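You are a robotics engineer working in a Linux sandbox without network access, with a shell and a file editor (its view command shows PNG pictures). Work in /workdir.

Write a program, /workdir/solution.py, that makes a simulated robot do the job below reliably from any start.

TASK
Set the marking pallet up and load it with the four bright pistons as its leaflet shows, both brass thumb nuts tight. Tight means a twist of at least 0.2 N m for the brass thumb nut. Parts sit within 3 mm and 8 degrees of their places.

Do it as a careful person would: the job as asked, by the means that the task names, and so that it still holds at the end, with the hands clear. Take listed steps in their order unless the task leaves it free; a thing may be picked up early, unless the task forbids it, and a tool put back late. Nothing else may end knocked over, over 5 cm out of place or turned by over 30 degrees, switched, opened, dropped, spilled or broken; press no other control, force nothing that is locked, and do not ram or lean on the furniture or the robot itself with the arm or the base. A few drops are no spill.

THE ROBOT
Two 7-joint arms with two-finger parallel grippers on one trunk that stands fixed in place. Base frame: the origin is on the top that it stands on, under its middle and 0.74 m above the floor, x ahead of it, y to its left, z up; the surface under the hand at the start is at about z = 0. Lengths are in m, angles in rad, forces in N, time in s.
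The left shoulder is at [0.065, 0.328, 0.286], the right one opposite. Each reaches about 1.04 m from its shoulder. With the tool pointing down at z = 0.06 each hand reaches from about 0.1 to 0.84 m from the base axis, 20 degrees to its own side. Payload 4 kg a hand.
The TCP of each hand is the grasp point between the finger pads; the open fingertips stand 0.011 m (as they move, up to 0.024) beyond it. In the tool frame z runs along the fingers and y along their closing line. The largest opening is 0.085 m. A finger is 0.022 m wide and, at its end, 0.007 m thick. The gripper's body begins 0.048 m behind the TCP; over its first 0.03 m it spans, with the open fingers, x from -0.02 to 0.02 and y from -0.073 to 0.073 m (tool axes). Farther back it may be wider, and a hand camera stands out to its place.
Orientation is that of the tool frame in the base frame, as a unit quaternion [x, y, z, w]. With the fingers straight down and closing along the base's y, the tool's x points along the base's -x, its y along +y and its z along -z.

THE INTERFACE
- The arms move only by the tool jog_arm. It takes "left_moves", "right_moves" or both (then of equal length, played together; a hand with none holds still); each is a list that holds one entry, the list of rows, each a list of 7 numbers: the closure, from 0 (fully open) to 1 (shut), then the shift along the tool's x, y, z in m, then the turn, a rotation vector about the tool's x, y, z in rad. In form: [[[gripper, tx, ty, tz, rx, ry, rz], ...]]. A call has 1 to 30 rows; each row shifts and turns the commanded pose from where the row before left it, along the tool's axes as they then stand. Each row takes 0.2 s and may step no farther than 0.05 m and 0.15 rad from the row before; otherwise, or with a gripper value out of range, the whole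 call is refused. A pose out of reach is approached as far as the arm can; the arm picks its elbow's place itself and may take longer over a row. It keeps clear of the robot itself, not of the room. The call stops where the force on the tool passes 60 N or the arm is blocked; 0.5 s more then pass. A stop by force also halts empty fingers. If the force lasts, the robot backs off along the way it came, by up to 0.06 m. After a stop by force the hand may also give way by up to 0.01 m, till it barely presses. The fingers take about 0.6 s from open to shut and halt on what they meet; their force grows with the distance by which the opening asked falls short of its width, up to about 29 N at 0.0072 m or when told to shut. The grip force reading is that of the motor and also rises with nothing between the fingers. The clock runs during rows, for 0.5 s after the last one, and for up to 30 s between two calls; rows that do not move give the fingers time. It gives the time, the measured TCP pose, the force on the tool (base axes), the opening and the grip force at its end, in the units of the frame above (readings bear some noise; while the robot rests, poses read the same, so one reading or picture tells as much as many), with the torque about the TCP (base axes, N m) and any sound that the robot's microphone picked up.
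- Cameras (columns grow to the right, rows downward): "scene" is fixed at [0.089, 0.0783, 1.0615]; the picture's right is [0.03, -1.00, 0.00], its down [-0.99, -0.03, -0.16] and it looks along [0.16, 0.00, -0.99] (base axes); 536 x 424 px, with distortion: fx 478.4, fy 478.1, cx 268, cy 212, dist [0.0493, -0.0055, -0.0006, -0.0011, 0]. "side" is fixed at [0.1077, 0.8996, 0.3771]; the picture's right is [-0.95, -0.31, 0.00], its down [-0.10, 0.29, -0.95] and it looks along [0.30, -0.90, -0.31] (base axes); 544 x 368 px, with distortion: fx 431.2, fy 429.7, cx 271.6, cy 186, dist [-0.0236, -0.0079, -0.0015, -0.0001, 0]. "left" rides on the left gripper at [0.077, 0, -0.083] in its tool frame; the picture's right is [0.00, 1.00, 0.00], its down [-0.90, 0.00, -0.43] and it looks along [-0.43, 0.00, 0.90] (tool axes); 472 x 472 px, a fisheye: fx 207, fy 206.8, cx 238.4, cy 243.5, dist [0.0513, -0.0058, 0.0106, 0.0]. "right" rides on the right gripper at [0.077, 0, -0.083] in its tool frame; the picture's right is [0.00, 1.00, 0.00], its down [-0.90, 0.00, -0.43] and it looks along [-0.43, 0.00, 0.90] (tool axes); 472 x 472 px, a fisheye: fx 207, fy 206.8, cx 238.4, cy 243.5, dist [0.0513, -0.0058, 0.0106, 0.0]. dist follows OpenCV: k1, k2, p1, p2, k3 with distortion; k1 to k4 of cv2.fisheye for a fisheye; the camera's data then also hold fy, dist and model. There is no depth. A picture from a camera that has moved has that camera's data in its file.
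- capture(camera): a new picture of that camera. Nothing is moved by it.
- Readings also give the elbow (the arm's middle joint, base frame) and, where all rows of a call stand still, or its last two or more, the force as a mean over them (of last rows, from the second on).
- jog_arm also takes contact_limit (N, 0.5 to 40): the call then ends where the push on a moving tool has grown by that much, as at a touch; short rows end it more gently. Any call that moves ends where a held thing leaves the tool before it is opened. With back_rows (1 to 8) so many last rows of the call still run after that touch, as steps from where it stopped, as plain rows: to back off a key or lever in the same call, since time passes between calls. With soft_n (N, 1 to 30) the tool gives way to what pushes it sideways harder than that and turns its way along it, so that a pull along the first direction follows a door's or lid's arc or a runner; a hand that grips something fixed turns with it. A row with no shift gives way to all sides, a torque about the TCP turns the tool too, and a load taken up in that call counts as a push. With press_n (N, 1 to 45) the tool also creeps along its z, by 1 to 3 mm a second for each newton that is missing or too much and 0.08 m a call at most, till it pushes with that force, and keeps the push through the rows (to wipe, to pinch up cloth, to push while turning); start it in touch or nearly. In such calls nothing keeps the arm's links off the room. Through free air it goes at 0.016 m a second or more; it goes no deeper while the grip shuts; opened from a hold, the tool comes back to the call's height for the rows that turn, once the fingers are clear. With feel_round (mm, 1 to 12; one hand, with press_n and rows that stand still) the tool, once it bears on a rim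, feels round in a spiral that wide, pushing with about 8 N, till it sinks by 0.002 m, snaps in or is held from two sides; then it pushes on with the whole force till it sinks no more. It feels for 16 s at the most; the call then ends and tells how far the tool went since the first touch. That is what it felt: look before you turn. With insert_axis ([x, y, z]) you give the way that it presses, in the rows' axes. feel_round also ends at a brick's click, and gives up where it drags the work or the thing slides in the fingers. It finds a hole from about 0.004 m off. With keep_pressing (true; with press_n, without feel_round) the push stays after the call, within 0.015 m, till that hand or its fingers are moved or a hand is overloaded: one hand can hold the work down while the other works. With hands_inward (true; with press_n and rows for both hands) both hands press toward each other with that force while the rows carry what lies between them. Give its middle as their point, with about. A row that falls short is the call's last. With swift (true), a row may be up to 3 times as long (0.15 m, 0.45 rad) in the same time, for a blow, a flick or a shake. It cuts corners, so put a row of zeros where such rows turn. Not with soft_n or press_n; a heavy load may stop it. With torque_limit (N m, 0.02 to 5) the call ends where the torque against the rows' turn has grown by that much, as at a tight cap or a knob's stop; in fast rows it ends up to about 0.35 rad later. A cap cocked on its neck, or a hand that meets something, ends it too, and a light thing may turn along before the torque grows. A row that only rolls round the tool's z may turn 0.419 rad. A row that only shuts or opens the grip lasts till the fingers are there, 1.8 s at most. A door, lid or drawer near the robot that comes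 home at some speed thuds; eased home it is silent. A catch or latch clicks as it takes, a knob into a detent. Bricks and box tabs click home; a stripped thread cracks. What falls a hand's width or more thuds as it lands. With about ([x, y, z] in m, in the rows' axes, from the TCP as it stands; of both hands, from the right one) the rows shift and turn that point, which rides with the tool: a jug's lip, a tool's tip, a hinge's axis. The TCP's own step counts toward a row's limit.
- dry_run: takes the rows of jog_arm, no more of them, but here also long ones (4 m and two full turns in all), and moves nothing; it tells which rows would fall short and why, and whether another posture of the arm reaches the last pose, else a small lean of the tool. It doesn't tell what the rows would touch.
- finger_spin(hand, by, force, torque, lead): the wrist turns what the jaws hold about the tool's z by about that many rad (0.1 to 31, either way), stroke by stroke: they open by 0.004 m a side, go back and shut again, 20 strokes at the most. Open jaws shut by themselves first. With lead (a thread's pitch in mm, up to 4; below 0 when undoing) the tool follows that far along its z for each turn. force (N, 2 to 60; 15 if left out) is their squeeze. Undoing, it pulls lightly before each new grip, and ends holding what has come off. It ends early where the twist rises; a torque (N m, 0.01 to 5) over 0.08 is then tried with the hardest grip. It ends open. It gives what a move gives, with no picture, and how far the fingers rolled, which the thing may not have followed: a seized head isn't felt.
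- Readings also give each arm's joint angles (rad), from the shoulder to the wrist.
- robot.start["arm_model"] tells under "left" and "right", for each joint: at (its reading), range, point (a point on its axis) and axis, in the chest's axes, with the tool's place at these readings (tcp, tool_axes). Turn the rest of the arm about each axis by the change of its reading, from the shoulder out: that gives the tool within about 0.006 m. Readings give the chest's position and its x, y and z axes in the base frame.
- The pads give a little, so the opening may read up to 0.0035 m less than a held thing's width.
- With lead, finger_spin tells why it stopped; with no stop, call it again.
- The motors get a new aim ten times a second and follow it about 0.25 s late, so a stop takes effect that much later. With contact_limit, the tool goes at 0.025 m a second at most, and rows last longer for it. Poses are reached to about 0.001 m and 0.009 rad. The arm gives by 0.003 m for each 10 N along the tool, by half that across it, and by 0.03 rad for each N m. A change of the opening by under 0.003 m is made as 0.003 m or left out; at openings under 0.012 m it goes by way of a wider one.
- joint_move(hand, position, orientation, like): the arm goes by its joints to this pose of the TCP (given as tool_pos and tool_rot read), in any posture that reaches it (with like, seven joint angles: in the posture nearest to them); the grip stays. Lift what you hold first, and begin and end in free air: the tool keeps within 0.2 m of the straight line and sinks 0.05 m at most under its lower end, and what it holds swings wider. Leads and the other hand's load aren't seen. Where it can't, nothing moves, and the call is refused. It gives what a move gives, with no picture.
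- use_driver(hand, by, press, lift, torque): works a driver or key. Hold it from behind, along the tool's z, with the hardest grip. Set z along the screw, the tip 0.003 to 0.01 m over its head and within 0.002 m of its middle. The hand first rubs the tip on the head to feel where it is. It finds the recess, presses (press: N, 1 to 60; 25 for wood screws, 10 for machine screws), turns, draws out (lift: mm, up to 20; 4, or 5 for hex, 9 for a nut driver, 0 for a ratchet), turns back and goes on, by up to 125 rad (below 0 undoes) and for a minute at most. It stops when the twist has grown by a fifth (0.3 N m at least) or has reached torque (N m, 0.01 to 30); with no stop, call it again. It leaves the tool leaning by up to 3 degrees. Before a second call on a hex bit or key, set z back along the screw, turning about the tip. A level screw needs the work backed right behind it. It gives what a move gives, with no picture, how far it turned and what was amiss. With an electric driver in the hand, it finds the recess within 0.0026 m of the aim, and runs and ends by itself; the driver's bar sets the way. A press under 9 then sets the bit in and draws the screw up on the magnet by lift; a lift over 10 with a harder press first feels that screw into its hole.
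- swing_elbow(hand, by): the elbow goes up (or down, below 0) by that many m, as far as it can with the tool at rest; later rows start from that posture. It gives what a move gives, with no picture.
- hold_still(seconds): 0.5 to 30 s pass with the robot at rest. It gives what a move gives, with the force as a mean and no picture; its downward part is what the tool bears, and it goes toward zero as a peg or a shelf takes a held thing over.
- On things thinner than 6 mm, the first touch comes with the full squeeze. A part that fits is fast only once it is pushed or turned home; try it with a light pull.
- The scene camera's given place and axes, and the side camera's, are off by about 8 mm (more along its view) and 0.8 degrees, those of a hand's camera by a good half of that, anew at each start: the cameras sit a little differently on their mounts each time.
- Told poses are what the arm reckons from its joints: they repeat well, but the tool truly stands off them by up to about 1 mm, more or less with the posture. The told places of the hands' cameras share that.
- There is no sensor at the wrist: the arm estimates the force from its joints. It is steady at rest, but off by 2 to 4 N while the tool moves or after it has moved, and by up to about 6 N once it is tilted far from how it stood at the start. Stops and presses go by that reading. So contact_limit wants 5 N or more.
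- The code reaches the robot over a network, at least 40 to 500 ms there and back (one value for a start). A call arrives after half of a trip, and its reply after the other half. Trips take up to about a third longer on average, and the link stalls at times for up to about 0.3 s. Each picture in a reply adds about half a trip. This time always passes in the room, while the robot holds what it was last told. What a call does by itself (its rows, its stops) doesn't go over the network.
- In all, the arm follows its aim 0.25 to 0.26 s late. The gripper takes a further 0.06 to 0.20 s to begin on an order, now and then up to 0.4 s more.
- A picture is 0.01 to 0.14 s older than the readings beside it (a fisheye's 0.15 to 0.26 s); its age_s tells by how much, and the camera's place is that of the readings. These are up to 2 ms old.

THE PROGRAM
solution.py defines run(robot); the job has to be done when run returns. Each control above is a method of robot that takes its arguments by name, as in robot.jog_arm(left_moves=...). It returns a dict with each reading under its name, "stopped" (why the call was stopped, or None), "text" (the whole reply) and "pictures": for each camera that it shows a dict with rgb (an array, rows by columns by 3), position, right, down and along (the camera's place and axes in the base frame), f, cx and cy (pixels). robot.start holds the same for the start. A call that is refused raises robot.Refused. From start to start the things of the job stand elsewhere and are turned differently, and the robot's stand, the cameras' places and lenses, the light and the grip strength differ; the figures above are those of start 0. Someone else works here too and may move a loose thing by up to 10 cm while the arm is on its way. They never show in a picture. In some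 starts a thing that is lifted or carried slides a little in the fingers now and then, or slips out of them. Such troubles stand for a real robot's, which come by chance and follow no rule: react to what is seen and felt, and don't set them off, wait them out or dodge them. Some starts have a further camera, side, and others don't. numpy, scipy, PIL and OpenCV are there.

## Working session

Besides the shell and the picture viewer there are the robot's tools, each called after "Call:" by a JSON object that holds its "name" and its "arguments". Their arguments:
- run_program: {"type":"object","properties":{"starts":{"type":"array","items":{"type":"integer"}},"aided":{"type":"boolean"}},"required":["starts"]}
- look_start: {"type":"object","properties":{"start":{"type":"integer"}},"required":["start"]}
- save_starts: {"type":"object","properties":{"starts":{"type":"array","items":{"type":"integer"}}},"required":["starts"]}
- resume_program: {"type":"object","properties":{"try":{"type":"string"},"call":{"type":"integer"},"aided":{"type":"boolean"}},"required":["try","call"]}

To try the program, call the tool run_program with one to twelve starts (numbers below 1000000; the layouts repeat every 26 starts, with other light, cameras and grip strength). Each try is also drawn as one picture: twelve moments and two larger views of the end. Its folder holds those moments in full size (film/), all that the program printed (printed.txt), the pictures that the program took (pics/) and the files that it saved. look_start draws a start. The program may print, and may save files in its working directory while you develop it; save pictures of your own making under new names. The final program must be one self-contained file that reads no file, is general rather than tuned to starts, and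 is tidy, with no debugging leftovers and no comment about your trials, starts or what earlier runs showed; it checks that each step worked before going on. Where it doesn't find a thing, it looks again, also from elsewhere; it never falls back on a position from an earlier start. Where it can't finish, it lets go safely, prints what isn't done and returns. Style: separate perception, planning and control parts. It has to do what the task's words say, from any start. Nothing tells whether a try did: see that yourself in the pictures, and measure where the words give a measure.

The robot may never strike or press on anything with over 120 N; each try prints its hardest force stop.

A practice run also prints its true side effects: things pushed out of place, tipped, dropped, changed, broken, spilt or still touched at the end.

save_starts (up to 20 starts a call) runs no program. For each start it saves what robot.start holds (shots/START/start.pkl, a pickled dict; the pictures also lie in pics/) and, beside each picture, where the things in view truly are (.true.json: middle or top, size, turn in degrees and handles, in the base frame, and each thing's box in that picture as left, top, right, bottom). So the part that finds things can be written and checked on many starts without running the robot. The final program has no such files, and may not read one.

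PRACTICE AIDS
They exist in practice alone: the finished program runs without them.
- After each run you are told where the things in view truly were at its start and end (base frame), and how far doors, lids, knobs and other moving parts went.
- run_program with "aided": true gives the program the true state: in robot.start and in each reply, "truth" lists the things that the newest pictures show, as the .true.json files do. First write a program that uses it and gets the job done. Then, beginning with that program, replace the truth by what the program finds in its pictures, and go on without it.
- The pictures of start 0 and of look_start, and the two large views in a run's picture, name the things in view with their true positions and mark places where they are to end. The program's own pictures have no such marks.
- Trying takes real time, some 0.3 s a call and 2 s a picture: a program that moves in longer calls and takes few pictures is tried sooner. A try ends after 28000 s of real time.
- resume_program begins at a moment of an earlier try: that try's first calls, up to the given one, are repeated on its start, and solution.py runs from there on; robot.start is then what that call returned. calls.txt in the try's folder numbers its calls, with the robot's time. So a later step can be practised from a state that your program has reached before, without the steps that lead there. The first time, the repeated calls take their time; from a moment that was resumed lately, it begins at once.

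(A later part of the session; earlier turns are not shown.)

```bash
cd /workdir && cat src/30_parts.py src/65_planner.py
```

```text
# ======================================================================================
# Models of the parts (sizes in mm; a part's origin is the middle of the face it seats on)
# ======================================================================================


class Mark:
    """A circle on a face; the named colour layer is higher inside it (sign 1) or outside (-1)."""

    def __init__(self, diameter, centre, layer="shade", sign=1, normal=Z, spacing=2.0):
        self.layer, self.sign, self.normal = layer, sign, np.asarray(normal, float)
        self.points, self.tangents = circle(
            diameter * MM / 2, np.array(centre) * MM, self.normal, spacing * MM)


class Model:
    """A thing as the cameras see it: (colour, solid) pairs, the most striking first, and marks.

    It is spotted by its first colour, unless another is named. Its bulk takes up room but has
    edges too faint to be looked for.
    """

    def __init__(self, paints, marks=(), spacing=1.5, bulk=Solid(), colour=None):
        self.paints, self.marks, self.spacing, self.bulk = paints, list(marks), spacing * MM, bulk
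        self.colour, self.blob = colour or paints[0][0], paints[0][1]
        painted = joined(solid for _, solid in paints)
        self.solid, self.creases = bulk + painted, painted.creases(self.spacing)
        self.hull = self.solid.hull().reshape(-1, 3)
        self.middle = self.blob.centre[0]
        self.radius = norm(self.hull - self.middle).max()
        self.blob_radius = norm(self.blob.hull() - self.middle).max()


@dataclass(eq=False)
class Grip:
    """Two faces that the pads can squeeze. Its frame lies midway between them, with y across."""

    frame: np.ndarray
    width: float
    length: float    # along its x; 0 if the part is round there
    height: float
    cost: float = 0.0
    pitches: tuple = (0, 8, 15, 22, 30, 40, 50, 60, 72, 90, 110, 122, 135, 155, 180)

    @property
    def centre(self):
        return self.frame[:3, 3]


def by_sides(width, length, low, high, yaw=0.0, **options):
    frame = flat_pose(0, 0, (low + high) / 2 * MM, math.radians(yaw))
    return [Grip(frame, width * MM, length * MM, (high - low) * MM, **options)]


def by_handle(width, length, low, high):
    """A flat handle is best held by its faces, but can be by its edges too."""
    return by_sides(width, length, low, high) + by_sides(length, width, low, high, 90, cost=3.0)


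def by_ends(low, high, length, height, yaw=0.0, radius=0.0, pitches=(0,)):
    """A part that lies along something may leave room for the fingers only at its ends, or at a rim."""
    frames = (flat_pose(0, 0, (low + high) / 2 * MM, math.radians(yaw))
              @ pose(matrix=turn(X, [-np.pi / 2, np.pi / 2])) @ pose(radius * MM * Z))
    return [Grip(frame, (high - low) * MM, length * MM, height * MM, 6.0, pitches) for frame in frames]


@dataclass(eq=False)
class Kind:
    """A kind of part: how it looks and lies, where it is gripped and where it belongs."""

    name: str
    model: Model
    symmetry: int    # how many turns about its z look alike; 0 for any
    grips: list      # the usual one first
    goals: list      # its places, in the pallet's axes
    entry: float     # how far above its place it meets what takes it
    leans: tuple = ()            # the tilts at which it can lie, nearly upright
    falls: tuple = (90,)         # and fallen over
    proud: float = 0.0           # how far above its place it comes to rest when it is let down
    looks: tuple = ()            # how it looks lying and overturned, if that differs

    @property
    def width(self):
        return self.grips[0].width

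    @property
    def is_round(self):
        return self.grips[0].length == 0

    @property
    def attitudes(self):
        """Its tilts, in groups within which one model shows it."""
        falls = [(tilt,) for tilt in self.falls] if self.looks else [self.falls] * bool(self.falls)
        return [(0,) + self.leans] + falls

    def look(self, tilt):
        return (self.model, *self.looks)[round(2 * tilt / np.pi)] if self.looks else self.model

    def twin(self, frame, near, any_turn=False):
        """A pose turned about its own axis, as far as that makes no difference, to be near another."""
        yaw = yaw_of(inverse(frame) @ near)
        if self.symmetry and not any_turn:
            yaw -= wrap(yaw, 2 * np.pi / self.symmetry)
        return frame @ flat_pose(0, 0, 0, yaw)

    def mismatch(self, a, b, any_turn=False):
        """Distance and angle between two poses of this kind, but for its symmetry."""
        middle = pose(self.model.middle)
        return gap(self.twin(a, b, any_turn) @ middle, b @ middle)


PALLET_TOP, KIT_TOP = 0.018, 0.020
SEATS = {"blue": [(-40, -40), (40, 40)], "red": [(40, -40), (-40, 40)]}
PIN_HOLES = [(x, y) for y in (-82, 82) for x in (-40, 40)]
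STUDS = [(-88, 0), (88, 0)]
SOCKET = (86, -84)
STUD_HEIGHT, TAB_HEIGHT, CROWN_HEIGHT, SLEEVE_HEIGHT, MASK_HEIGHT = 72, 6, 52, 52.5, 3
TAB_HOLE = (0, -42, TAB_HEIGHT - 0.2)
THREAD_PITCH, TIGHT = 1.25, 0.2
GROOVES = np.array([0.646, 0.75, 0.854])    # on a piston, as shares of its height
TIPPING = 60                                # the tilt from which a spigot still rights itself


def places(points, height):
    """Upright poses on the pallet, each with its -y toward the pallet's nearer long side."""
    return [flat_pose(x * MM, y * MM, height * MM, np.pi if y > 0 else 0.0) for x, y in points]


def socket(x, y):
    return "shade", block((x - 15.3, x + 15.3), (y - 6.35, y + 6.35), (0, 11.7))


def kit_model():
    pegs = joined(rod(8, (0, 20), x, -74.9) for x in (24.3, 72.3)) + joined(rod(8, (0, 12), x, -122.5) for x in (16, 72))
    return Model([("paper", block((-98, 98), (-145, 145), (-20, 0))), socket(-55.6, -95)], spacing=8, bulk=pegs)


def pallet_model():
    marks = [Mark(6.4, (x, y, 0)) for x, y in PIN_HOLES]
    for colour, hole in (("blue", 14.4), ("red", 11.4)):
        for x, y in SEATS[colour]:
            marks += [Mark(37.6, (x, y, 0.4), colour, spacing=3), Mark(hole, (x, y, 0), spacing=3),
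                      Mark(24.1, (x, y, 0.4), colour, -1, spacing=3)]
    return Model([("grey", block((-106, 106), (-100.2, 100.2), (-0.1, 0))), socket(*SOCKET),
                  (None, joined(rod(7.8, (0, STUD_HEIGHT - 1.3), x, y) for x, y in STUDS))], marks, 4,
                 bulk=block((-106, 106), (-100.2, 100.2), (-18, -0.1)))


def spigot(colour, disc, height, step, blade, width, stub):
    body = (rod(disc, (0, height - 0.2)) + rod(step, (height - 0.2, height + 4.8))
            + block((-blade / 2, blade / 2), (-width / 2, width / 2), (height + 4.8, height + 17.9))
            + block((-8.75, 8.75), (-50.8, -15), (0, TAB_HEIGHT - 0.2)))
    model = Model([(colour, body), (None, rod(stub, (-10, 0)))], [Mark(6.4, TAB_HOLE, None)])
    grips = by_handle(width + 0.3, blade, height + 6.8, height + 17)
    for yaw in (45, 90, 135):
        grips += by_ends(0, height + 4.8, 16, 6, yaw, step / 2 - 3, (0, 22))
    for yaw in (45, 68, 90, 112, 135):
        grips += by_sides(disc, 0, 0, height, yaw, cost=6.0, pitches=(72, 90, 110, 122, 135, 155, 180))
    return Kind(colour + " spigot", model, 1, grips, places(SEATS[colour], 0), 0.010,
                leans=(13, 24, 35), falls=(TIPPING, 100, 160, 180))


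def piston(name, colour, diameter, height):
    """Standing, its side mirrors the bench and only its upper end is silver; lying, all of it is."""
    scale, body = diameter / 52, rod(diameter - 0.55, (0, height - 0.1))
    crown, skirt = (rod(diameter - 0.55, (low, low + 0.1)) for low in (height - 0.1, -0.1))
    bowl, hollow = Mark(27.5 * scale, (0, 0, height), None), Mark(diameter - 6, (0, 0, -0.1), normal=-Z, spacing=4)
    bores = [Mark(14 * scale, (0, side * 24 * scale, 19.5 * scale), normal=side * Y) for side in (-1, 1)]
    model = Model([("silver", crown), (None, body)], [bowl] + bores)
    looks = Model([("silver", body)], [bowl]), Model([("silver", skirt), (None, body)], [hollow])
    grips = (by_sides(diameter, 0, height - 17, height - 1) + by_sides(diameter, 0, 1, height - 17, cost=3.0)
             + by_ends(0, height, 20, 26))
    return Kind(name + " piston", model, 2, grips, places(SEATS[colour], CROWN_HEIGHT - height), 0.018,
                falls=(90, 180), looks=looks)


def mask_plate():
    holes = [(44, SEATS["blue"]), (36, SEATS["red"]), (9, STUDS)]
    marks = [Mark(size, (x, y, MASK_HEIGHT), "slate", -1, spacing=3) for size, spots in holes for x, y in spots]
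    model = Model([("yellow", block((-20, 20), (-5.8, 5.8), (MASK_HEIGHT, 25))),
                   ("slate", block((-102, 102), (-72, 72), (0, MASK_HEIGHT)))], marks, 3)
    return Kind("mask plate", model, 2, by_handle(12, 40, 7, 24), places([(0, 0)], SLEEVE_HEIGHT),
                (STUD_HEIGHT - SLEEVE_HEIGHT) * MM, leans=(8, 18), falls=())


PALLET, KIT = pallet_model(), kit_model()
LEAFLET_SLOPE = pose(4.5 * MM * Z, turn(Y, math.radians(30)))
LEAFLET = Model([("paper", block((0, 3), (-210, 210), (0, 312)).moved(LEAFLET_SLOPE))], spacing=10)
LEAFLET_STAND = block((-2, 160), (-215, 215), (-3, 315)).moved(LEAFLET_SLOPE)

BLUE_SPIGOT = spigot("blue", 52.9, 6, 44.3, 30, 14.5, 14)
RED_SPIGOT = spigot("red", 44.7, 13, 37.4, 24.7, 12.1, 11)
PIN = Kind("index pin", Model([("yellow", rod(13.7, (0.2, 15.8))),
                               (None, rod(5.6, (-15, 0.2)) + rod(3, (-16, -15)))], spacing=1.0),
           0, by_sides(14, 0, 4, 15.5) + by_ends(-16, 16, 6, 8), places(PIN_HOLES, TAB_HEIGHT), 0.016,
           falls=(70, 90, 180))
WIDE_PISTON = piston("wide", "blue", 52, 46)
NARROW_PISTON = piston("narrow", "red", 44, 39)
KEY = Kind("key", Model([("green", block((-11.7, 11.7), (-3, 3), (0, 39.5)))]),
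           2, by_handle(6, 23.4, 22, 37) + by_sides(23.4, 6, 1, 22, 90, cost=6.0) + by_ends(0, 39.5, 20, 6),
           places([SOCKET], 0), 0.012)
SLEEVE = Kind("spacer sleeve",
              Model([("slate", rod(17.6, (0, SLEEVE_HEIGHT)))], [Mark(8.9, (0, 0, SLEEVE_HEIGHT))], colour="dark"),
              0, by_sides(17.4, 0, 33, 52) + by_sides(17.4, 0, 1, 33, cost=3.0) + by_ends(0, SLEEVE_HEIGHT, 14, 14),
              places(STUDS, 0), STUD_HEIGHT * MM)
MASK = mask_plate()
NUT = Kind("thumb nut", Model([("yellow", rod(26.4, (6.3, 17))), (None, rod(14, (0, 6.3)))],
                              [Mark(8, (0, 0, 17)), Mark(8, (0, 0, 0), normal=-Z)]),
           0, by_sides(26.4, 0, 7, 16.5) + by_ends(0, 17, 12, 14), places(STUDS, SLEEVE_HEIGHT + MASK_HEIGHT),
           (STUD_HEIGHT - SLEEVE_HEIGHT - MASK_HEIGHT) * MM, falls=(45, 90, 180), proud=0.007)
SPIGOTS, PISTONS, SLENDER = (BLUE_SPIGOT, RED_SPIGOT), (WIDE_PISTON, NARROW_PISTON), (PIN, KEY, SLEEVE)
STEPS = (BLUE_SPIGOT, RED_SPIGOT, PIN, WIDE_PISTON, NARROW_PISTON, KEY, SLEEVE, MASK, NUT)
# ======================================================================================
# Planning: grasps and viewpoints
# ======================================================================================

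YAWS = np.radians(np.arange(0, 360, 15))
CARRY_HEIGHT, HOVER = 0.12, 0.07
PLAY, LEAST_ROOM = 0.009, 0.0012
REGRASP, ARM_CHANGE, AWKWARD, UNTRIED = 2.0, 3.0, 8.0, 40.0
LEVELLEST = math.radians(100)    # the least angle between the fingers and straight up


def lean_cost(angle):
    return 0.5 * (angle / math.radians(25)) ** 2 + 5 * ramp(np.degrees(angle), 61, 80)


@dataclass(eq=False)
class Grasp:
    """A pose of the tool in a part's axes."""

    cost: float
    grip: Grip
    tool: np.ndarray


def pad_fits(grip, pitch):
    """The grasps at one pitch in which the pads cover a good part of a grip's faces."""
    across = np.linspace(-1, 1, 9) * min(grip.length / 2, 0.45 * PAD_WIDTH)
    face, below = (np.stack(np.broadcast_arrays(across[:, None], 0, heights), axis=-1).reshape(-1, 3)
                   for heights in (np.linspace(-0.5, 0.5, 12) * grip.height,
                                   -grip.height / 2 - np.linspace(0.6, 8, 6) * MM))
    tip, matrix = fingertip(grip.width), turn(Y, math.radians(pitch)) @ TOOL_DOWN
    asides, depths = (v.ravel() for v in np.meshgrid([0, -3.5, 3.5, -7, 7, -10, 10], np.r_[-2:5:0.5, 5:14]))
    tools = pose((np.outer(depths * MM - tip, Z) - np.outer(asides * MM, X)) @ matrix.T, matrix)
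    covered, too_low = (np.mean((np.abs(p[..., 0]) < PAD_WIDTH / 2) & (p[..., 2] < tip), axis=1)
                        for p in (apply(inverse(tools), points) for points in (face, below)))
    good = (covered > (0.2 if grip.length and abs(pitch) > 30 else 0.42)) & ((too_low == 0) | (abs(pitch) >= 90))
    costs = grip.cost + 2.5 * (1 - covered) + 3.3 * ramp(covered, 0.42, 0.2) + 0.012 * asides ** 2 - 0.002 * depths
    return [Grasp(cost, grip, grip.frame @ tool) for cost, tool in zip(costs[good], tools[good])]


@functools.lru_cache(maxsize=None)
def grasps_of(kind):
    """For each grip and pitch, the grasps that keep the hand clear of the part itself, the best first."""
    own, found = Space(None, kind.model.solid + kind.model.solid.moved(flat_pose(0, 0, 0, np.pi))), []
    for grip in kind.grips:
        for pitch in sorted({sign * pitch for pitch in grip.pitches for sign in (-1, 1)} - {-180}):
            grasps = sorted(pad_fits(grip, pitch), key=lambda grasp: grasp.cost)
            if grasps:
                room = own.hand_room(np.array([grasp.tool for grasp in grasps]), hand_balls(grip.width + PLAY, 0))
                found.append(list(itertools.compress(grasps, room > LEAST_ROOM)))
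    return [grasps for grasps in found if grasps]


def approaches(part, grip):
    """Turns of a grasp about the part's axis, skews that the fingers take out as they shut, and costs."""
    kind, frame = part.kind, part.frame
    yaws, rolls = YAWS if kind.is_round else YAWS[::12], [0.0]
    if kind.is_round and 0.2 < tilt_of(frame) < 2.9:
        yaws = yaws + math.atan2(frame[2, 1], frame[2, 0])
    elif not kind.symmetry:
        yaws = yaws - yaw_of(frame)
    elif kind in SPIGOTS and grip is kind.grips[0] and apply(frame, kind.model.hull)[:, 2].min() < 5 * MM:
        rolls = np.radians([0, -7, 7, -14, 14])
    yaws, rolls = (v.ravel() for v in np.meshgrid(yaws, rolls))
    bore_hidden = np.abs(np.cos(yaws)) * (kind in PISTONS and not part.fallen)
    return (pose(matrix=turn(Z, yaws)), pose(grip.centre) @ pose(matrix=turn(X, rolls)) @ pose(-grip.centre),
            1.5 * bore_hidden + 50 * rolls ** 2)


def reachable_grasps(part):
    """For each grip and pitch, some unlike grasps that come from above and stay over what the part rests on."""
    floor, found = max(apply(part.frame, part.kind.model.hull)[:, 2].min() - 2 * MM, LEAST_ROOM), []
    for grasps in grasps_of(part.kind):
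        spins, skews, _ = approaches(part, grasps[0].grip)
        tools = part.frame @ skews @ spins @ np.array([grasp.tool for grasp in grasps])[:, None]
        body = hand_balls(grasps[0].grip.width + PLAY, 0)
        tips = apply(tools, body[body[:, 3] == 0, :3])[..., 2].min(axis=-1)
        chosen = []
        for grasp in itertools.compress(grasps, ((tips > floor) & (tilt_of(tools) > LEVELLEST)).any(axis=1)):
            if all(norm((grasp.tool - other.tool)[:3, 3]) > 2.4 * MM for other in chosen):
                chosen.append(grasp)
        found.append(chosen)
    return found


def squared(grip, hold):
    """How a part sits in the tool's axes once the pads have turned and centred it."""
    across = grip.frame[:3, 1] * (hold[1, :3] @ grip.frame[:3, 1]) if grip.length else hold[1, :3] * [1, 1, 0]
    centre = apply(hold, grip.centre)
    return shifted(turned(hold, swing(hold[:3, :3] @ unit(across), Y), centre), -centre[1] * Y)


def aversion(tools, shunned):
    """The cost of poses that are much like some that did not work."""
    costs = np.zeros(len(tools))
    for tool in shunned:
        alike = np.sum(tools[:, :3, :3] * tool[:3, :3], axis=(1, 2)) > 1 + 2 * math.cos(0.4)
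        costs += 5.0 * (alike & (norm(tools[:, :3, 3] - tool[:3, 3]) < 0.02))
    return costs


def shallowness(part, grip, tools):
    """The cost of pads that hardly reach below the middle of a round part that lies on its side."""
    if grip.length or abs(part.frame[2, 2]) > 0.7:
        return 0.0
    corners = apply(tools, [(side * PAD_WIDTH / 2, 0, fingertip(grip.width)) for side in (-1, 1)])
    return 8 * ramp(apply(part.frame, grip.centre)[2] - corners[..., 2].min(axis=-1), 0.003, 0.0005)


def least_lift(kind):
    return max(kind.entry + 0.008, 0.03)


def carry_lift(kind, frame):
    """How far a part in this pose has to rise to be carried."""
    return max(CARRY_HEIGHT - apply(frame, kind.model.hull)[:, 2].min(), 0.04)


@dataclass
class Target:
    """Poses that all put a part at one of its places, or on the bench with the cost of going on from there."""

    frames: np.ndarray
    goal: np.ndarray = None
    cost: float = 0.0

    def shares_spot(self, other):
        return norm((self.frames[0] - other.frames[0])[:2, 3]) < 0.05

    def tools(self, kind, holds):
        """The tool's poses for each hold; where a round part's turn doesn't matter, it isn't heeded."""
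        if kind.is_round and (self.goal is None or not kind.symmetry):
            across = np.where(np.abs(holds[:, 1, 2:3]) < 0.7, holds[:, 1], holds[:, 0])
            holds = holds @ pose(matrix=turn(Z, -np.arctan2(across[:, 0], across[:, 1])))
        return self.frames @ inverse(holds)[:, None]


def place_target(kind, pallet, goal):
    yaws = np.arange(kind.symmetry) * 2 * np.pi / kind.symmetry if kind.symmetry else YAWS
    return Target(pallet @ goal @ pose(matrix=turn(Z, yaws)), goal)


def stances(part):
    """The turns in which a part may be put on the bench: ever less upright, and at last as it lies."""
    kind, tilt = part.kind, tilt_of(part.frame)
    tilts = [0] + [lower for lower in (TIPPING, 90) if lower in kind.falls and (lower < 90 or tilt > 2)]
    turns = [turn(Y if kind.is_round else -X, math.radians(lower)) for lower in tilts]
    return turns + [turn(Y, tilt) if kind.is_round else part.frame[:3, :3]]


def bench_targets(kind, spots, tipped):
    """The different ways of putting a part, turned like this, at some spots of the bench.

    A lying pin is let go just over the bench, for it lies too low for leaning fingers.
    """
    if kind.is_round and abs(tipped[2, 2]) > 0.99:
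        ways = [turn(Z, YAWS) @ tipped]
    else:
        twins = turn(Z, YAWS[::12] if kind.symmetry != 1 else YAWS[:1])
        ways = [turn(Z, yaw) @ tipped @ twins for yaw in YAWS[:24 // kind.symmetry if tipped[2, 2] == 1 else 24:3]]
    height = -(kind.model.hull @ tipped[2]).min() + 0.006 * (kind is PIN and abs(tipped[2, 2]) < 0.1)
    return [Target(pose(spot + height * Z - turns @ kind.model.middle * [1, 1, 0], turns), cost=UNTRIED)
            for spot in spots for turns in ways]


@dataclass
class Station:
    """A pose of the tool at a part, the posture from which it gets there, and the part in the tool's axes."""

    tool: np.ndarray
    entry: np.ndarray
    cost: float
    target: Target
    grip: Grip
    hold: np.ndarray


class Planner:
    """Chooses how one arm takes, puts and views things."""

    def __init__(self, chain, solid, posture):
        self.space, self.posture = Space(chain, solid), posture

    def stations(self, width, tools, entries, *onward):
        """Costs of working at these poses, and the postures at their entries."""
        costs, postures = np.full(len(tools), np.inf), np.zeros((len(tools), 7))
        body, tilts = hand_balls(width + PLAY, 0), tilt_of(tools)
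        lowest = apply(tools, body[body[:, 3] > 0.01, :3])[..., 2].min(axis=-1)
        todo = np.nonzero((lowest > 0.01) & (tilts > LEVELLEST))[0]
        room = self.space.hand_room(tools[todo], body) if len(todo) else np.zeros(0)
        todo, room = todo[room > LEAST_ROOM], room[room > LEAST_ROOM]
        if len(todo):
            cost, _, postures[todo], *_ = self.space.postures(*(poses[todo] for poses in (tools, entries, *onward)))
            todo, room, cost = (values[np.isfinite(cost)] for values in (todo, room, cost))
        if len(todo):
            ends = np.array([poses[todo] for poses in (entries, *onward)])
            free = self.space.hand_room(ends, hand_balls(width + PLAY, 0.012)).min(axis=0)
            for share in (0.15, 0.35, 0.65):
                room = np.minimum(room, self.space.hand_room(ends + (1 - share) * (tools[todo] - ends), body).min(axis=0))
            cost += lean_cost(np.pi - tilts[todo]) + ramp(room, 0.008, 0) + ramp(free, SIGHT, 0)
            costs[todo] = np.where((free > 0) & (room > LEAST_ROOM), cost, np.inf)
        return costs, postures

    def drops(self, kind, grip, holds, targets):
        """For each hold and each pose of some targets: the cost, the tool's pose, the entry and the target."""
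        tools = np.concatenate([target.tools(kind, holds) for target in targets], axis=1)
        owners = [target for target in targets for _ in target.frames]
        lifts = np.concatenate([[carry_lift(kind, t.frames[0]) * Z] * len(t.frames) for t in targets])
        costs, postures = self.stations(grip.width, tools.reshape(-1, 4, 4), shifted(tools, lifts).reshape(-1, 4, 4))
        costs = costs.reshape(tools.shape[:2]) + [target.cost for target in owners]
        return costs, tools, postures.reshape(*costs.shape, 7), owners

    def placing(self, kind, grip, hold, targets, shunned=()):
        """The best way to put a part, held in this pose of the tool's axes, at one of some targets."""
        (costs,), (tools,), (postures,), owners = self.drops(kind, grip, hold[None], targets)
        costs += 0.5 * travel(postures, self.posture) + aversion(tools, shunned)
        i = np.argmin(costs)
        return Station(tools[i], postures[i], costs[i], owners[i], grip, hold) if np.isfinite(costs[i]) else None

    def grasps_for(self, part, targets):
        """The best two grasps of each grip and pitch with which a part can be put at one of some targets."""
        kind = part.kind
        spins = pose(matrix=turn(Z, YAWS[:1] if not kind.symmetry else YAWS[:12] if kind.is_round else YAWS[::12]))

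        def serves(grasp):
            return np.isfinite(self.drops(kind, grasp.grip, inverse(spins @ grasp.tool), targets)[0]).any()

        return [list(itertools.islice(filter(serves, grasps[:5]), 2)) for grasps in reachable_grasps(part)]

    def picking(self, part, targets, grasps, shunned=(), limit=np.inf):
        """The best way to take a part so that it can then be put at one of some targets."""
        kind, best = part.kind, None
        ways_in = {grip: approaches(part, grip) for grip in kind.grips}
        tilts = tilt_of(np.array([part.frame] + [target.frames[0] for target in targets]))
        options = []
        for grasp in itertools.chain(*grasps):
            leans = np.abs(np.pi - tilt_of(grasp.tool) - tilts)
            leaning = np.where(leans < np.pi - LEVELLEST + 0.25, lean_cost(leans), np.inf)
            options.append((grasp.cost + leaning[0] + leaning[1:] + [t.cost + 0.3 for t in targets], grasp))
        for least, grasp in sorted(options, key=lambda option: option[0].min()):
            hopeful = list(itertools.compress(targets, least < limit))
            if not hopeful:
                break
            spins, skews, extra = ways_in[grasp.grip]
            tools = part.frame @ skews @ spins @ grasp.tool
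            costs, postures = self.stations(grasp.grip.width, tools, tools @ pose(-HOVER * Z),
                                            shifted(tools, least_lift(kind) * Z))
            costs += grasp.cost + extra + 0.3 * travel(postures, self.posture) + 3 * tools[:, 2, 1] ** 2
            costs += aversion(tools, shunned) + shallowness(part, grasp.grip, tools)
            usable = [i for i in np.argsort(costs)[:48 // len(hopeful[0].frames)] if costs[i] < limit]
            if usable:
                holds = inverse(spins[usable] @ grasp.tool)
                totals, _, ends, owners = self.drops(kind, grasp.grip, holds, hopeful)
                totals += costs[usable, None] + 0.3 * travel(postures[usable, None], ends)
                i, j = np.unravel_index(np.argmin(totals), totals.shape)
                if totals[i, j] < limit:
                    limit = totals[i, j]
                    best = Station(tools[usable[i]], postures[usable[i]], limit, owners[j], grasp.grip, holds[i])
        return best

    def spinning(self, seat):
        """The best pose from which to spin a nut down to its seat: the most upright one."""
        grasp = min(itertools.chain(*grasps_of(NUT)), key=lambda grasp: grasp.cost - tilt_of(grasp.tool))
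        rim = pose(grasp.grip.centre)
        for lean in np.radians([0, 2, 4, 6, 8, 11]):
            leans = turn(Z, YAWS[::3]) @ turn(X, lean) @ turn(Z, -YAWS[::3]) if lean else np.eye(3)[None]
            turns = pose(matrix=leans[:, None] @ turn(Z, YAWS[::2])).reshape(-1, 4, 4)
            tools = seat @ rim @ turns @ inverse(rim) @ grasp.tool
            costs, postures = self.stations(NUT.width, tools, shifted(tools, 0.05 * Z))
            costs += 20 * lean + travel(postures, self.posture)
            if np.isfinite(costs.min()):
                i = np.argmin(costs)
                return Station(tools[i], postures[i], costs[i], None, grasp.grip, inverse(tools[i]) @ seat)
        return None

    def widest_opening(self, width, tool):
        """How far the fingers can be opened round a part without meeting its neighbours."""
        for play in (0.026, 0.02, 0.014):
            if self.space.hand_room(tool, hand_balls(width + play, 0)) > 0.004:
                return width + play
        return width + PLAY

    def vantage(self, point, distance, yaw=None, pitch=0.0, bearing=(0.0, 0.0)):
        """A posture that shows a point, near a wished yaw and pitch of the tool and at a bearing in its x and y."""
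        yaws, pitches, scales = (v.ravel() for v in np.meshgrid(
            YAWS, np.radians([0, -15, 15, -30, 30, -45, 45]), [1, 1.3]))
        matrices = turn(Z, yaws) @ turn(Y, pitches) @ TOOL_DOWN
        eyes = point - matrices @ unit([*np.tan(bearing), 1]) * (distance * scales)[:, None]
        tools = pose(eyes - matrices @ HAND_CAMERA, matrices)
        wishes = 6 * (pitches - pitch) ** 2 + 3 * (scales - 1) + (0 if yaw is None else 2 * wrap(yaws - yaw) ** 2)
        wishes += 20 * np.maximum(0, self.space.chain.shoulder[0] + 0.08 - tools[:, 0, 3])
        wishes[self.space.hand_room(tools, hand_balls(FULL_OPENING, 0.014)) < ROUTE_MARGIN] = np.inf
        order = [i for i in np.argsort(wishes) if np.isfinite(wishes[i])
                 and self.space.solid.entry(eyes[i], point) > 1 - 0.07 / distance]
        for chunk in np.array_split(order, len(order) // 48 + 1):
            if len(chunk):
                costs, postures = self.space.postures(tools[chunk])
                costs += wishes[chunk] + 0.8 * travel(postures, self.posture)
                if np.isfinite(costs.min()):
                    return postures[np.argmin(costs)]
        return None


def rest_posture(chain, solid):
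    """A posture that holds an arm high and out to its own side."""
    bearings = math.copysign(1, chain.shoulder[1]) * np.radians([50, 35, 65, 20, 0])
    postures = (RAISED + [(bearing, lean, 0, 0, 0, 0, 0) for lean in (0, 0.2) for bearing in bearings]) * chain.sense
    room = Space(chain, solid).room(postures, hand_balls(FULL_OPENING, 0.014))
    return postures[np.argmax(np.minimum(room, 0.025))]


def spare_spots(scene, part, chains, stand):
    """Free places on the bench, within easy reach, where a part can be stood to be gripped anew."""
    cells, vacant = scene.ground.bare_spots()
    things = scene.obstacles(part)[1:]
    room = np.minimum(things.distance(cells + 0.01 * Z), things.distance(cells + 0.1 * Z) - 0.03)
    reach = np.min([np.abs(norm((cells - chain.shoulder)[:, :2]) - 0.45) for chain in chains], axis=0)
    girth = norm(part.kind.model.hull[:, :2]).max()
    costs = 40 * np.maximum(0, girth + 0.045 - room) + 30 * reach ** 2 + norm(cells - scene.pallet[:3, 3])
    costs += 8 * np.maximum(0, 0.25 - stand.distance(cells + 0.05 * Z)) + 4 * ramp(cells[:, 0], 0.15, 0.05) + 1.5 * ~vacant
    costs[room < girth + 0.008] = np.inf
    spots = []
    while len(spots) < 4 and np.isfinite(costs.min(initial=np.inf)):
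        cell = cells[np.argmin(costs)]
        spots.append(cell)
        costs[norm(cells - cell) < 0.1] = np.inf
    return spots
```

```bash
cd /workdir && cat src/58_scene.py
```

```text
class Scene:
    """What is known of the bench, kept up to date from the hands' pictures."""

    def __init__(self):
        self.views, self.parts, self.leaflets = [], [], []
        self.pallet = self.kit = self.bench_end = self.changed = None
        self.clutter, self.ground = Solid(), Ground()
        self.leads, self.upset, self.begun, self.epoch = [], {PIN}, set(), 0

    def read_layout(self, views):
        """Finds the things that stay where they are; what a picture doesn't show is kept."""
        if self.pallet is None:
            fits = [find_pallet(view) for view in views]
            fit = max(fits, key=lambda f: f.support * min(1, f.counts[0] / 400))
            if fit.support < 0.6 or fit.counts[0] < 300:
                return
            self.pallet = levelled(fit.frame)
        kit = find_kit(views, self.pallet)
        self.kit = self.kit if kit is None else kit
        self.leaflets = find_leaflets(views) or self.leaflets
        beyond = (self.pallet if self.kit is None else self.kit)[1, 3] + 0.08
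        self.bench_end = find_bench_end(views, beyond) or self.bench_end or beyond

    def middle(self):
        """The middle of the work place."""
        return np.mean([frame[:3, 3] for _, frame in self.boards()], axis=0)

    def expect_change(self, point, kind):
        """Notes that things near a point may no longer lie as they were seen, and that a kind may have fallen."""
        self.changed, self.epoch, self.leads = np.array(point) * [1, 1, 0], len(self.views), []
        self.upset.add(kind)

    def boards(self):
        return [(model, frame) for model, frame in ((PALLET, self.pallet), (KIT, self.kit)) if frame is not None]

    def furniture(self):
        things = self.boards() + [(LEAFLET, frame) for frame in self.leaflets]
        return joined(model.solid.moved(frame) for model, frame in things)

    def room(self):
        """The bench top, the wall behind the leaflets, and the space past the bench's end behind the arm."""
        wall = min([frame[0, 3] for frame in self.leaflets], default=0.55) / MM + 190
        return (block((-1500, 1500), (-2000, 2000), (-200, 0)) + block((wall, 1500), (-2000, 2000), (0, 2000))
                + block((-900, 50), (self.bench_end / MM, 2000), (0, 2000)) + self.stands())

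    def stands(self):
        return joined(LEAFLET_STAND.moved(frame) for frame in self.leaflets)

    def obstacles(self, but=None):
        return self.room() + self.furniture() + self.clutter + self.solids(but)

    def solids(self, but=None):
        return joined(part.solid for part in self.parts if part is not but)

    def sight(self, view, but=None):
        """A picture with all that may hide something in it."""
        return view, view.blockers + self.furniture().grown(-0.7 * MM) + self.solids(but).grown(-0.3 * MM)

    def levels_under(self, start, ray, but=None, doubt=0.015):
        """The heights of the tops on which a thing along a ray may stand; the mask plate has holes."""
        plates = [(model.blob.moved(frame), 2 * doubt) for model, frame in self.boards()]
        plates += [(part.solid[1:], np.inf) for part in self.parts if part.kind is MASK and part is not but]
        levels = [0.0]
        for plate, margin in plates:
            centre, axes, half = plate.centre[0], plate.axes[0], plate.half[0]
            point = start + ray * (centre[2] + half[2] + 0.02 - start[2]) / ray[2]
            inside = np.min((half - np.abs((point - centre) @ axes))[:2])
            if inside > -doubt:
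                levels = [centre[2] + half[2]] + levels * int(inside < margin)
        return levels

    def stands_firm(self, kind, frame, known):
        """Whether a level pose is at one of a kind's places, or else stands on or in the top under it."""
        if any(norm((self.pallet @ goal - frame)[:3, 3] * [1, 1, 0.5]) < 0.006 for goal in kind.goals):
            return True
        feet = frame[2, 3], apply(frame, kind.model.hull)[:, 2].min()
        levels = self.levels_under(apply(frame, kind.look(tilt_of(frame)).middle), -Z, known, 0.003)
        return np.abs(np.subtract.outer(feet, levels)).min() < 1.5 * MM

    def loose(self, kind):
        return [part for part in self.parts if part.kind is kind and part.goal is None]

    def missing(self, kind):
        return sum(part.kind is kind and part.trusted for part in self.parts) < len(kind.goals)

    def hints(self, kinds, near):
        """Points worth a close look for some kinds, the best first, each with the doubtful part there, if any."""
        colours = {kind.model.colour for kind in kinds}
        hints = [(part.score, part.kind.model.colour, part.middle, part)
                 for part in self.parts if part.kind in kinds and not part.trusted]
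        hints += [(LIKELY, colour, point, None) for colour, point in self.leads if colour in colours]
        hints = [(score - 0.3 * norm(point - near), *rest, point, part) for score, *rest, point, part in hints]
        return [(point, part) for worth, colour, point, part in sorted(hints, key=lambda hint: -hint[0])
                if worth > LIKELY or colour in BRIGHT]

    def open_goals(self, kind):
        return [goal for goal in kind.goals if all(part.goal is not goal for part in self.parts)]

    def next_kind(self):
        """The kind of the leaflet's first step that is still to do."""
        return next((kind for kind in STEPS if self.open_goals(kind)), None)

    def claim_goal(self, part):
        """Counts a part as seated if it is seen in one of its open places; a pin has to pass through a tab too."""
        for goal in self.open_goals(part.kind):
            distance, angle = part.kind.mismatch(part.frame, self.pallet @ goal)
            if (part.score > LIKELY and distance < 0.0025 and angle < 0.12
                    and (part.kind is not PIN or norm(self.tab_offset(goal)) < 0.0025)):
                part.goal = goal
                self.begun.add(part.kind)

    def notice_seated(self, part):
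        """Counts a part that shows in its place as seated; a nut counts only once it is felt to be tight."""
        if part.kind is not NUT:
            self.claim_goal(part)

    def stud_under(self, part):
        """The place of the stud on which a nut sits that is still to be tightened, if it does."""
        for goal in self.open_goals(NUT) if part.kind is NUT and not part.fallen else ():
            offset = (part.frame - self.pallet @ goal)[:3, 3]
            if norm(offset[:2]) < 0.008 and offset[2] > -0.004:
                return goal
        return None

    def strays(self):
        """Loose parts that lie on the pallet."""
        plate = PALLET.solid[:1].moved(self.pallet)
        return [part for part in self.parts if part.goal is None and part.score > LIKELY
                and plate.distance(part.middle * [1, 1, 0] + 0.01 * Z) < 0.002]

    def witnesses(self, part, view):
        """The sharpest earlier pictures that show a place from other sides than this one does."""
        point, chosen = part.middle, [view]
        earlier = [v for v in self.views[part.since:] if v is not view and v.pixel_size(point) < 2.2 * MM]
        for other in sorted(earlier[-40:], key=lambda v: v.pixel_size(point)):
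            if (all(unit(point - other.eye) @ unit(point - v.eye) < 0.97 for v in chosen)
                    and other.sees(point) and other.blockers.entry(other.eye, point) > 1):
                chosen.append(other)
        return chosen[1:3]

    def refine(self, part, view, known=None):
        """A part fitted to a picture, and to earlier ones as far as they agree."""
        kind, model = part.kind, part.model
        reaches = (9, 6) * (model in kind.looks[:1]) + (4, 3, 2, 1.5)
        sights = [self.sight(v, known) for v in [view] + self.witnesses(part, view)]
        frame = part.frame
        fit = fit_edges(model, frame, sights[:1], part.spread, reaches)
        if fit.supports[0] > 0.35 and len(sights) > 1:
            joint = fit_edges(model, fit.frame if part.spread is STEADY else frame, sights, part.spread, reaches)
            if joint.supports[0] > fit.supports[0] - 0.08:
                fit = joint
        strain = 0.0
        if part.spread is STEADY:
            middle = apply(fit.frame, model.middle)
            strain = 0.3 * ramp(abs(middle[2] - part.middle[2]), 0.003, 0.007)
            fit.frame = turned(fit.frame, swing(fit.frame[:3, :3] @ frame[2, :3], Z), middle)
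            fit.frame[2, 3] = frame[2, 3]
            strain += 0.3 * (not self.stands_firm(kind, fit.frame, known))
        elif fit.supports[0] > 0.35:
            fit = self.rested(model, fit, sights[:len(fit.supports)], known)
        agreeing = sum(max(0, support - 0.4) for support in fit.supports[1:])
        strain += 0.3 * wrong_end(kind, fit.frame, *sights[0])
        score = fit.supports[0] + 0.15 * agreeing + 0.03 * (part.spread is STEADY) - strain
        if kind in PISTONS:
            score = piston_score(kind, fit.frame, sights, score)
        if kind is SLEEVE:
            outline, _ = match_outlines(view, model, fit.frame[None], sights[0][1], self.lookalikes("dark", known))
            score *= ramp(outline[0], 0.15, 0.6)
        if tilt_of(fit.frame) > FALLEN:
            score -= 0.2 * ramp(abs(self.clearance(model, fit.frame, known)), 0.003, 0.01)
        return Part(kind, fit.frame, part.spread, score, part.since, view.pixel_size(part.middle), None, fit.counts[0])

    def orient(self, part, view, known=None):
        """Settles what a part's outline leaves open: where a piston's bore points, which end of the key is its top."""
        model, point = part.kind.model, part.middle
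        if part.kind is KEY and part.fallen and label_contrast(part.frame, view) < 0:
            part.frame = turned(part.frame, turn(part.frame[:3, 1], np.pi), point)
        if part.kind in PISTONS and not part.fallen:
            views = [v for v in self.views[part.since:] if v.sees(point) and v.blockers.entry(v.eye, point) > 1]
            views.sort(key=lambda v: -norm(np.cross(unit(v.eye - point), part.frame[:3, 2])) / v.pixel_size(point))
            sights = [self.sight(v, known) for v in views[:8]]
            sights = [s for s in sights if fit_edges(model, part.frame, [s], STEADY, ()).support > 0.4]
            angle, part.bore = bore_angle(part.kind, part.frame, sights)
            part.frame = part.frame @ flat_pose(0, 0, 0, angle * (part.bore > 0))

    def clearance(self, model, frame, known):
        """How far a thing in this pose would float over all that could bear it, or else sink into it."""
        firm = joined(p.solid for p in self.parts if (p.goal is not None or p.kind is MASK) and p is not known)
        return (self.room() + self.furniture() + firm).distance(apply(frame, model.hull)).min()

    def rested(self, model, fit, sights, known):
        """A fit slid along the line of sight till it touches what lies under it, if the pictures agree."""
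        view = sights[0][0]
        ray = unit(apply(fit.frame, model.middle) - view.eye)
        lowest = apply(fit.frame, model.hull)[:, 2].min()
        drop = min((level - lowest for level in self.levels_under(view.eye, ray, known)), key=abs)
        again = fit_edges(model, shifted(fit.frame, ray * drop / ray[2]), sights, (3, 3, 0.2, 1.5, 1.5, 5), (2, 1.5))
        return again if again.support > fit.support - 0.04 else fit

    def seats_near(self, kind, view, ray):
        """The open places of a kind that lie along a ray."""
        frames = [self.pallet @ goal for goal in self.open_goals(kind)]
        return [frame for frame in frames
                if norm(np.cross(apply(frame, kind.model.middle) - view.eye, ray)) < kind.model.blob_radius]

    def guesses(self, kind, tilts, view, ray, known):
        """Poses of a kind, at some tilts, whose outlines match what is seen along a ray."""
        fallen, (_, blockers) = tilts[0] > 0, self.sight(view, known)
        model, turns = kind.look(math.radians(tilts[0])), resting_turns(kind, tilts)
        levels = self.levels_under(view.eye, ray, known)
        frames = np.concatenate([resting_poses(model, turns, view, ray, level) for level in levels])
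        matches = match_outlines(view, model, frames, blockers, self.lookalikes(model.colour, known))
        seats = self.seats_near(kind, view, ray) if kind in (self.next_kind(), *self.begun) and not fallen else []
        return best_outlines(kind, *matches, 10 if fallen else 4) + [(SURE, frame) for frame in seats]

    def identify(self, view, ray, colour, known=None, tracked=None):
        """The part of this colour that best explains what is seen along a ray, if any does.

        Of two poses that fit alike, the one that accounts for more edges is the better. A kind that
        nothing has upset is taken to be fallen only if it fits much better so. On the crowded
        pallet a slender part may also be propped up half way.
        """
        kinds = [kind for kind in STEPS if kind.model.colour == colour and self.open_goals(kind)]
        found, since = [tracked] * bool(tracked), known.since if known else self.epoch
        attitudes = [(tilts, kind) for kind in kinds for tilts in kind.attitudes]
        if np.isfinite(PALLET.bulk.moved(self.pallet).grown(0.01).entry(view.eye, view.eye + ray)):
            attitudes += [((45,), kind) for kind in kinds if kind in SLENDER]
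        for tilts, kind in sorted(attitudes, key=lambda pair: pair[0]):
            fallen = tilts[0] > 0
            if fallen and kind not in self.upset and any(part.score > CERTAIN for part in found):
                continue
            for i, (outline, frame) in enumerate(self.guesses(kind, tilts, view, ray, known)):
                rests = np.abs(frame[2, :3]).max() > 0.999 or kind.is_round
                for spread in [STEADY] * int(rests) + [LEANING] * int(not rests or fallen and i < 2):
                    part = self.refine(Part(kind, frame, spread, since=since), view, known)
                    part.score = 0.75 * part.score + 0.25 * outline - fallen * (0.03 if kind in self.upset else 0.1)
                    found.append(part)
        found = [part for part in found if part.score > LIKELY]
        return max(found, default=None, key=lambda part: part.score * (
            1 + part.edges / max(other.edges for other in found if other.kind is part.kind)))

    def lookalikes(self, colour, but=None):
        """Known things that show the same colour."""
        solid = joined(part.solid for part in self.parts if part is not but and part.kind.model.colour == colour)
        if colour in SEATS:
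            solid += joined(rod(41, (0, 1), x, y) for x, y in SEATS[colour]).moved(self.pallet)
        return solid

    def unexplained(self, view, colour, but=None):
        """Rays through the middles of the patches of a colour that nothing known accounts for."""
        mask = (view.layer(colour) * view.unblocked() > 0.5).astype(np.uint8)
        rays = view.rays(np.stack([columns, rows], axis=-1))
        spots = view.eye + rays * (-view.eye[2] / np.minimum(rays[:, 2:], -0.3))
        beyond = 0.0 if colour == "dark" else 0.06
        keep = (rays[:, 2] < -0.3) & (spots[:, 1] < self.bench_end + beyond)
        keep &= (spots[:, 0] > -0.04 - 2 * beyond) & (spots[:, 0] < 0.8)
        hiding = self.lookalikes(colour, but) + self.stands()
        hiding += self.furniture() if colour == "silver" else Solid()
        if colour == "dark":
            hiding += joined(solid.moved(frame) for model, frame in self.boards() for _, solid in model.paints[1:])
            hiding += joined(part.solid for part in self.loose(MASK))
        keep[keep] = np.isinf(hiding.grown(2 * MM).entry(view.eye, spots[keep]))
        mask[rows[~keep], columns[~keep]] = 0
        _, _, stats, centres = cv2.connectedComponentsWithStats(mask)
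        radii = [kind.model.blob_radius for kind in STEPS if kind.model.colour == colour]
        found = []
        for area, ray in zip(stats[1:, cv2.CC_STAT_AREA], view.rays(centres[1:])):
            grain = view.pixel_size(view.eye + ray * (0.02 - view.eye[2]) / ray[2])
            if grain < 2.4 * MM and 0.4 * min(radii) < grain * math.sqrt(area) < 2.6 * max(radii):
                found.append(ray)
        return found

    def in_sight(self, view, part):
        _, blockers = self.sight(view, part)
        points = apply(part.frame, part.model.blob.grown(-MM).hull().reshape(-1, 3))
        points = points[points[:, 2] >= np.median(points[:, 2]) - MM]
        clear = view.sample(view.unblocked(), view.project(points)) > 0.99
        return np.mean(clear & (blockers.entry(view.eye, points) > 1)) > 0.75

    def update(self, view, focus=None, enough=np.inf):
        """Checks the loose parts in a new picture and looks for missing ones.

        The part in focus is identified afresh, unless it fits well enough where it was.
        """
        self.views.append(view)
        for part in [p for p in self.parts if p.goal is None]:
            if part is focus:
                self.recheck(part, view, enough, False)
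            elif view.pixel_size(part.middle) < max(MM, 0.8 * part.grain) and self.in_sight(view, part):
                self.recheck(part, view, CERTAIN if part.spread is STEADY else np.inf, part.score > SURE)
        self.find_missing(view)
        fixed = self.furniture() + self.stands()
        self.ground.note(view, fixed + joined(part.solid for part in self.parts if part.trusted))
        self.clutter = self.ground.clutter(self.bench_end, fixed + self.solids())

    def find_missing(self, view):
        """Adds the missing parts that a picture shows; a bright patch that matches none is kept as a lead."""
        self.leads = [(colour, point) for colour, point in self.leads if self.solids().distance(point) > 0.015]
        for colour in dict.fromkeys(kind.model.colour for kind in STEPS if self.missing(kind)):
            for ray in self.unexplained(view, colour):
                part = self.identify(view, ray, colour)
                if part and (self.solids() + self.stands()).distance(part.middle) > 2 * MM:
                    self.orient(part, view)
                    self.parts.append(part)
                    self.notice_seated(part)
                elif not part and colour in BRIGHT:
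                    self.leads.append((colour, view.eye + ray * (0.02 - view.eye[2]) / ray[2]))
        self.parts = [part for part in self.parts if part.trusted or self.missing(part.kind)]

    def recheck(self, part, view, enough, spared):
        """Fits a part anew; one that isn't confirmed is forgotten, or only doubted if it is to be spared."""
        seen = self.refine(part, view, part)
        if seen.score < enough:
            colour, ray = part.kind.model.colour, unit(part.middle - view.eye)
            if seen.score < SURE:
                patches = [other for other in self.unexplained(view, colour, part)
                           if norm(np.cross(other, part.middle - view.eye)) < 0.025]
                ray = max(patches, key=ray.dot, default=ray)
            seen = self.identify(view, ray, colour, part, seen) or seen
        if seen.score > LIKELY:
            self.orient(seen, view, part)
            vars(part).update(vars(seen))
            self.notice_seated(part)
        elif spared:
            part.score = SURE
        else:
            self.parts.remove(part)

    def check_seated(self, views):
        """Forgets the seated parts that these pictures should show in their places and don't."""
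        for part in [p for p in self.parts if p.goal is not None]:
            sights = [self.sight(view, part) for view in views if self.in_sight(view, part)]
            if sights:
                fits = [fit_edges(part.kind.model, shifted(part.frame, lift * MM * Z), sights, SEATED, (4, 3, 2, 1.5))
                        for lift in (0, 5, 10)]
                best = max(fits, key=lambda fit: fit.support + 0.08 * (fit is fits[0]))
                distance, _ = part.kind.mismatch(best.frame, self.pallet @ part.goal)
                if (max(best.supports) + FAINT * (part.kind in PISTONS) < LIKELY
                        or distance > 0.003 and best.support > FAIR):
                    self.parts.remove(part)

    def loaded_pallet(self):
        """The pallet and what is seated on it as one model, for the load hides many of the pallet's own edges."""
        paints, bulk = list(PALLET.paints), PALLET.bulk
        for part in [p for p in self.parts if p.goal is not None]:
            frame = inverse(self.pallet) @ part.frame
            if part.kind in PISTONS:
                bulk += part.kind.model.solid.moved(frame).grown(MM)
            else:
                paints += [(colour, solid.moved(frame)) for colour, solid in part.kind.model.paints]
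        return Model(paints, PALLET.marks, PALLET.spacing / MM, bulk)

    def fit_pallet(self, model, view, frame, reaches):
        loose = joined(part.solid for part in self.parts if part.goal is None).grown(0.5 * MM)
        return fit_edges(model, frame, [(view, view.blockers + loose)], (4, 4, 0.4, 0.1, 0.1, 2), reaches)

    def follow_pallet(self, view):
        """Fits the pallet in a new picture; small differences are mostly the arm's errors and count only in part."""
        model = self.loaded_pallet()
        fit = self.fit_pallet(model, view, self.pallet, (3, 2, 1.5, 1.5))
        if fit.counts[0] > 60 and fit.support < FAIR:
            anew = levelled(find_pallet(view).frame)
            anew = anew @ flat_pose(0, 0, 0, np.pi * (anew[:, 0] @ self.pallet[:, 0] < 0))
            fits = [self.fit_pallet(model, view, frame, (6, 4, 3, 2, 1.5)) for frame in (self.pallet, anew)]
            fit = max([fit] + [f for f in fits if f.counts[0] > 60], key=lambda f: f.support)
        if fit.counts[0] > 60 and fit.support > FAIR:
            distance, _ = gap(fit.frame, self.pallet)
            moved = distance > 1.5 * MM and fit.support > self.fit_pallet(model, view, self.pallet, ()).support + 0.2
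            self.set_pallet(between(self.pallet, fit.frame, 1.0 if moved else 0.4 * min(1, MM / distance)))

    def set_pallet(self, frame):
        frame = levelled(frame)
        for part in self.parts:
            if part.goal is not None:
                part.frame = frame @ inverse(self.pallet) @ part.frame
        self.pallet = frame

    @staticmethod
    def find_held(view, kind, tool, hold, gripped, pivot):
        """Where a held part sits in the tool's axes; since it was gripped it may have slid or swung between the pads."""
        sights, fits = [(view, view.blockers)], []
        axes, lean = swing(tool[:3, 2], -Z) @ tool[:3, :3], np.pi - tilt_of(tool)
        for swung in (0, -7, 7, -16, 16, -28, 28):
            guesses = [turned(gripped, turn(Y, math.radians(swung)), pivot)] if swung else [hold, gripped]
            spread = (0.35 + lean, 0.5, 1.5, 0.3, 3 if swung else 0.7, 1.5)
            for guess, slid in itertools.product(guesses, (0, 3, 6, 10)):
                fit = fit_edges(kind.model, shifted(tool @ guess, -slid * MM * Z), sights, spread, (4, 3, 2, 1.5), axes)
                if not fits or fit.support > (0.7 if swung else FAIR):
                    doubt = 0.05 * bool(slid) + 0.04 * bool(swung) + 0.35 * gap(fit.frame, tool @ gripped)[1]
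                    fits.append((fit.support - doubt, fit))
            merit, best = max(fits, key=lambda option: option[0])
            if merit > (SURE if swung else LIKELY):
                break
        return Fit(inverse(tool) @ best.frame, best.supports, best.counts)

    def find_seated(self, view, kind, frame, known=None):
        """A part at the pose in which it was put down."""
        sight, spread = self.sight(view, known), STEADY if tilt_of(frame) < 0.1 else LEANING
        fit = fit_edges(kind.model, frame, [sight], SEATED, (3, 2, 1.5))
        score = fit.support + FAINT * (kind in PISTONS) - 0.3 * wrong_end(kind, fit.frame, *sight)
        return Part(kind, fit.frame, spread, score, len(self.views), view.pixel_size(frame[:3, 3]))

    def spigot_at(self, goal):
        """The seated spigot whose tab belongs over one of the pins' places."""
        spigots = [part for part in self.parts if part.kind in SPIGOTS and part.goal is not None]
        return next((part for part in spigots if norm((part.goal - goal)[:2, 3]) < 0.05), None)

    def tab_offset(self, goal):
        """How far the hole in a spigot's tab is from the pallet's hole under a pin's place."""
        spigot = self.spigot_at(goal)
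        if spigot is None:
            return np.ones(3)
        return (apply(spigot.frame, np.array(TAB_HOLE) * MM) - apply(self.pallet, goal[:3, 3])) * [1, 1, 0]

    def follow_tab(self, view, goal):
        """Fits the turn of the spigot at a pin's place, which is free till it is pinned."""
        part = self.spigot_at(goal)
        seat, sights = self.pallet @ part.goal, [self.sight(view, part)]
        guesses = [part.kind.twin(seat, part.frame, True), *(seat @ pose(matrix=turn(Z, np.radians(range(-35, 36, 7)))))]
        fits = [fit_edges(part.kind.model, guess, sights, (0.3, 0.3, 0.2, 0.1, 0.1, 4), (4, 3, 2, 1.5))
                for guess in guesses]
        best = max(fits, key=lambda fit: fit.support + 0.04 * (fit is fits[0]))
        if best.support > LIKELY:
            part.frame = best.frame
```

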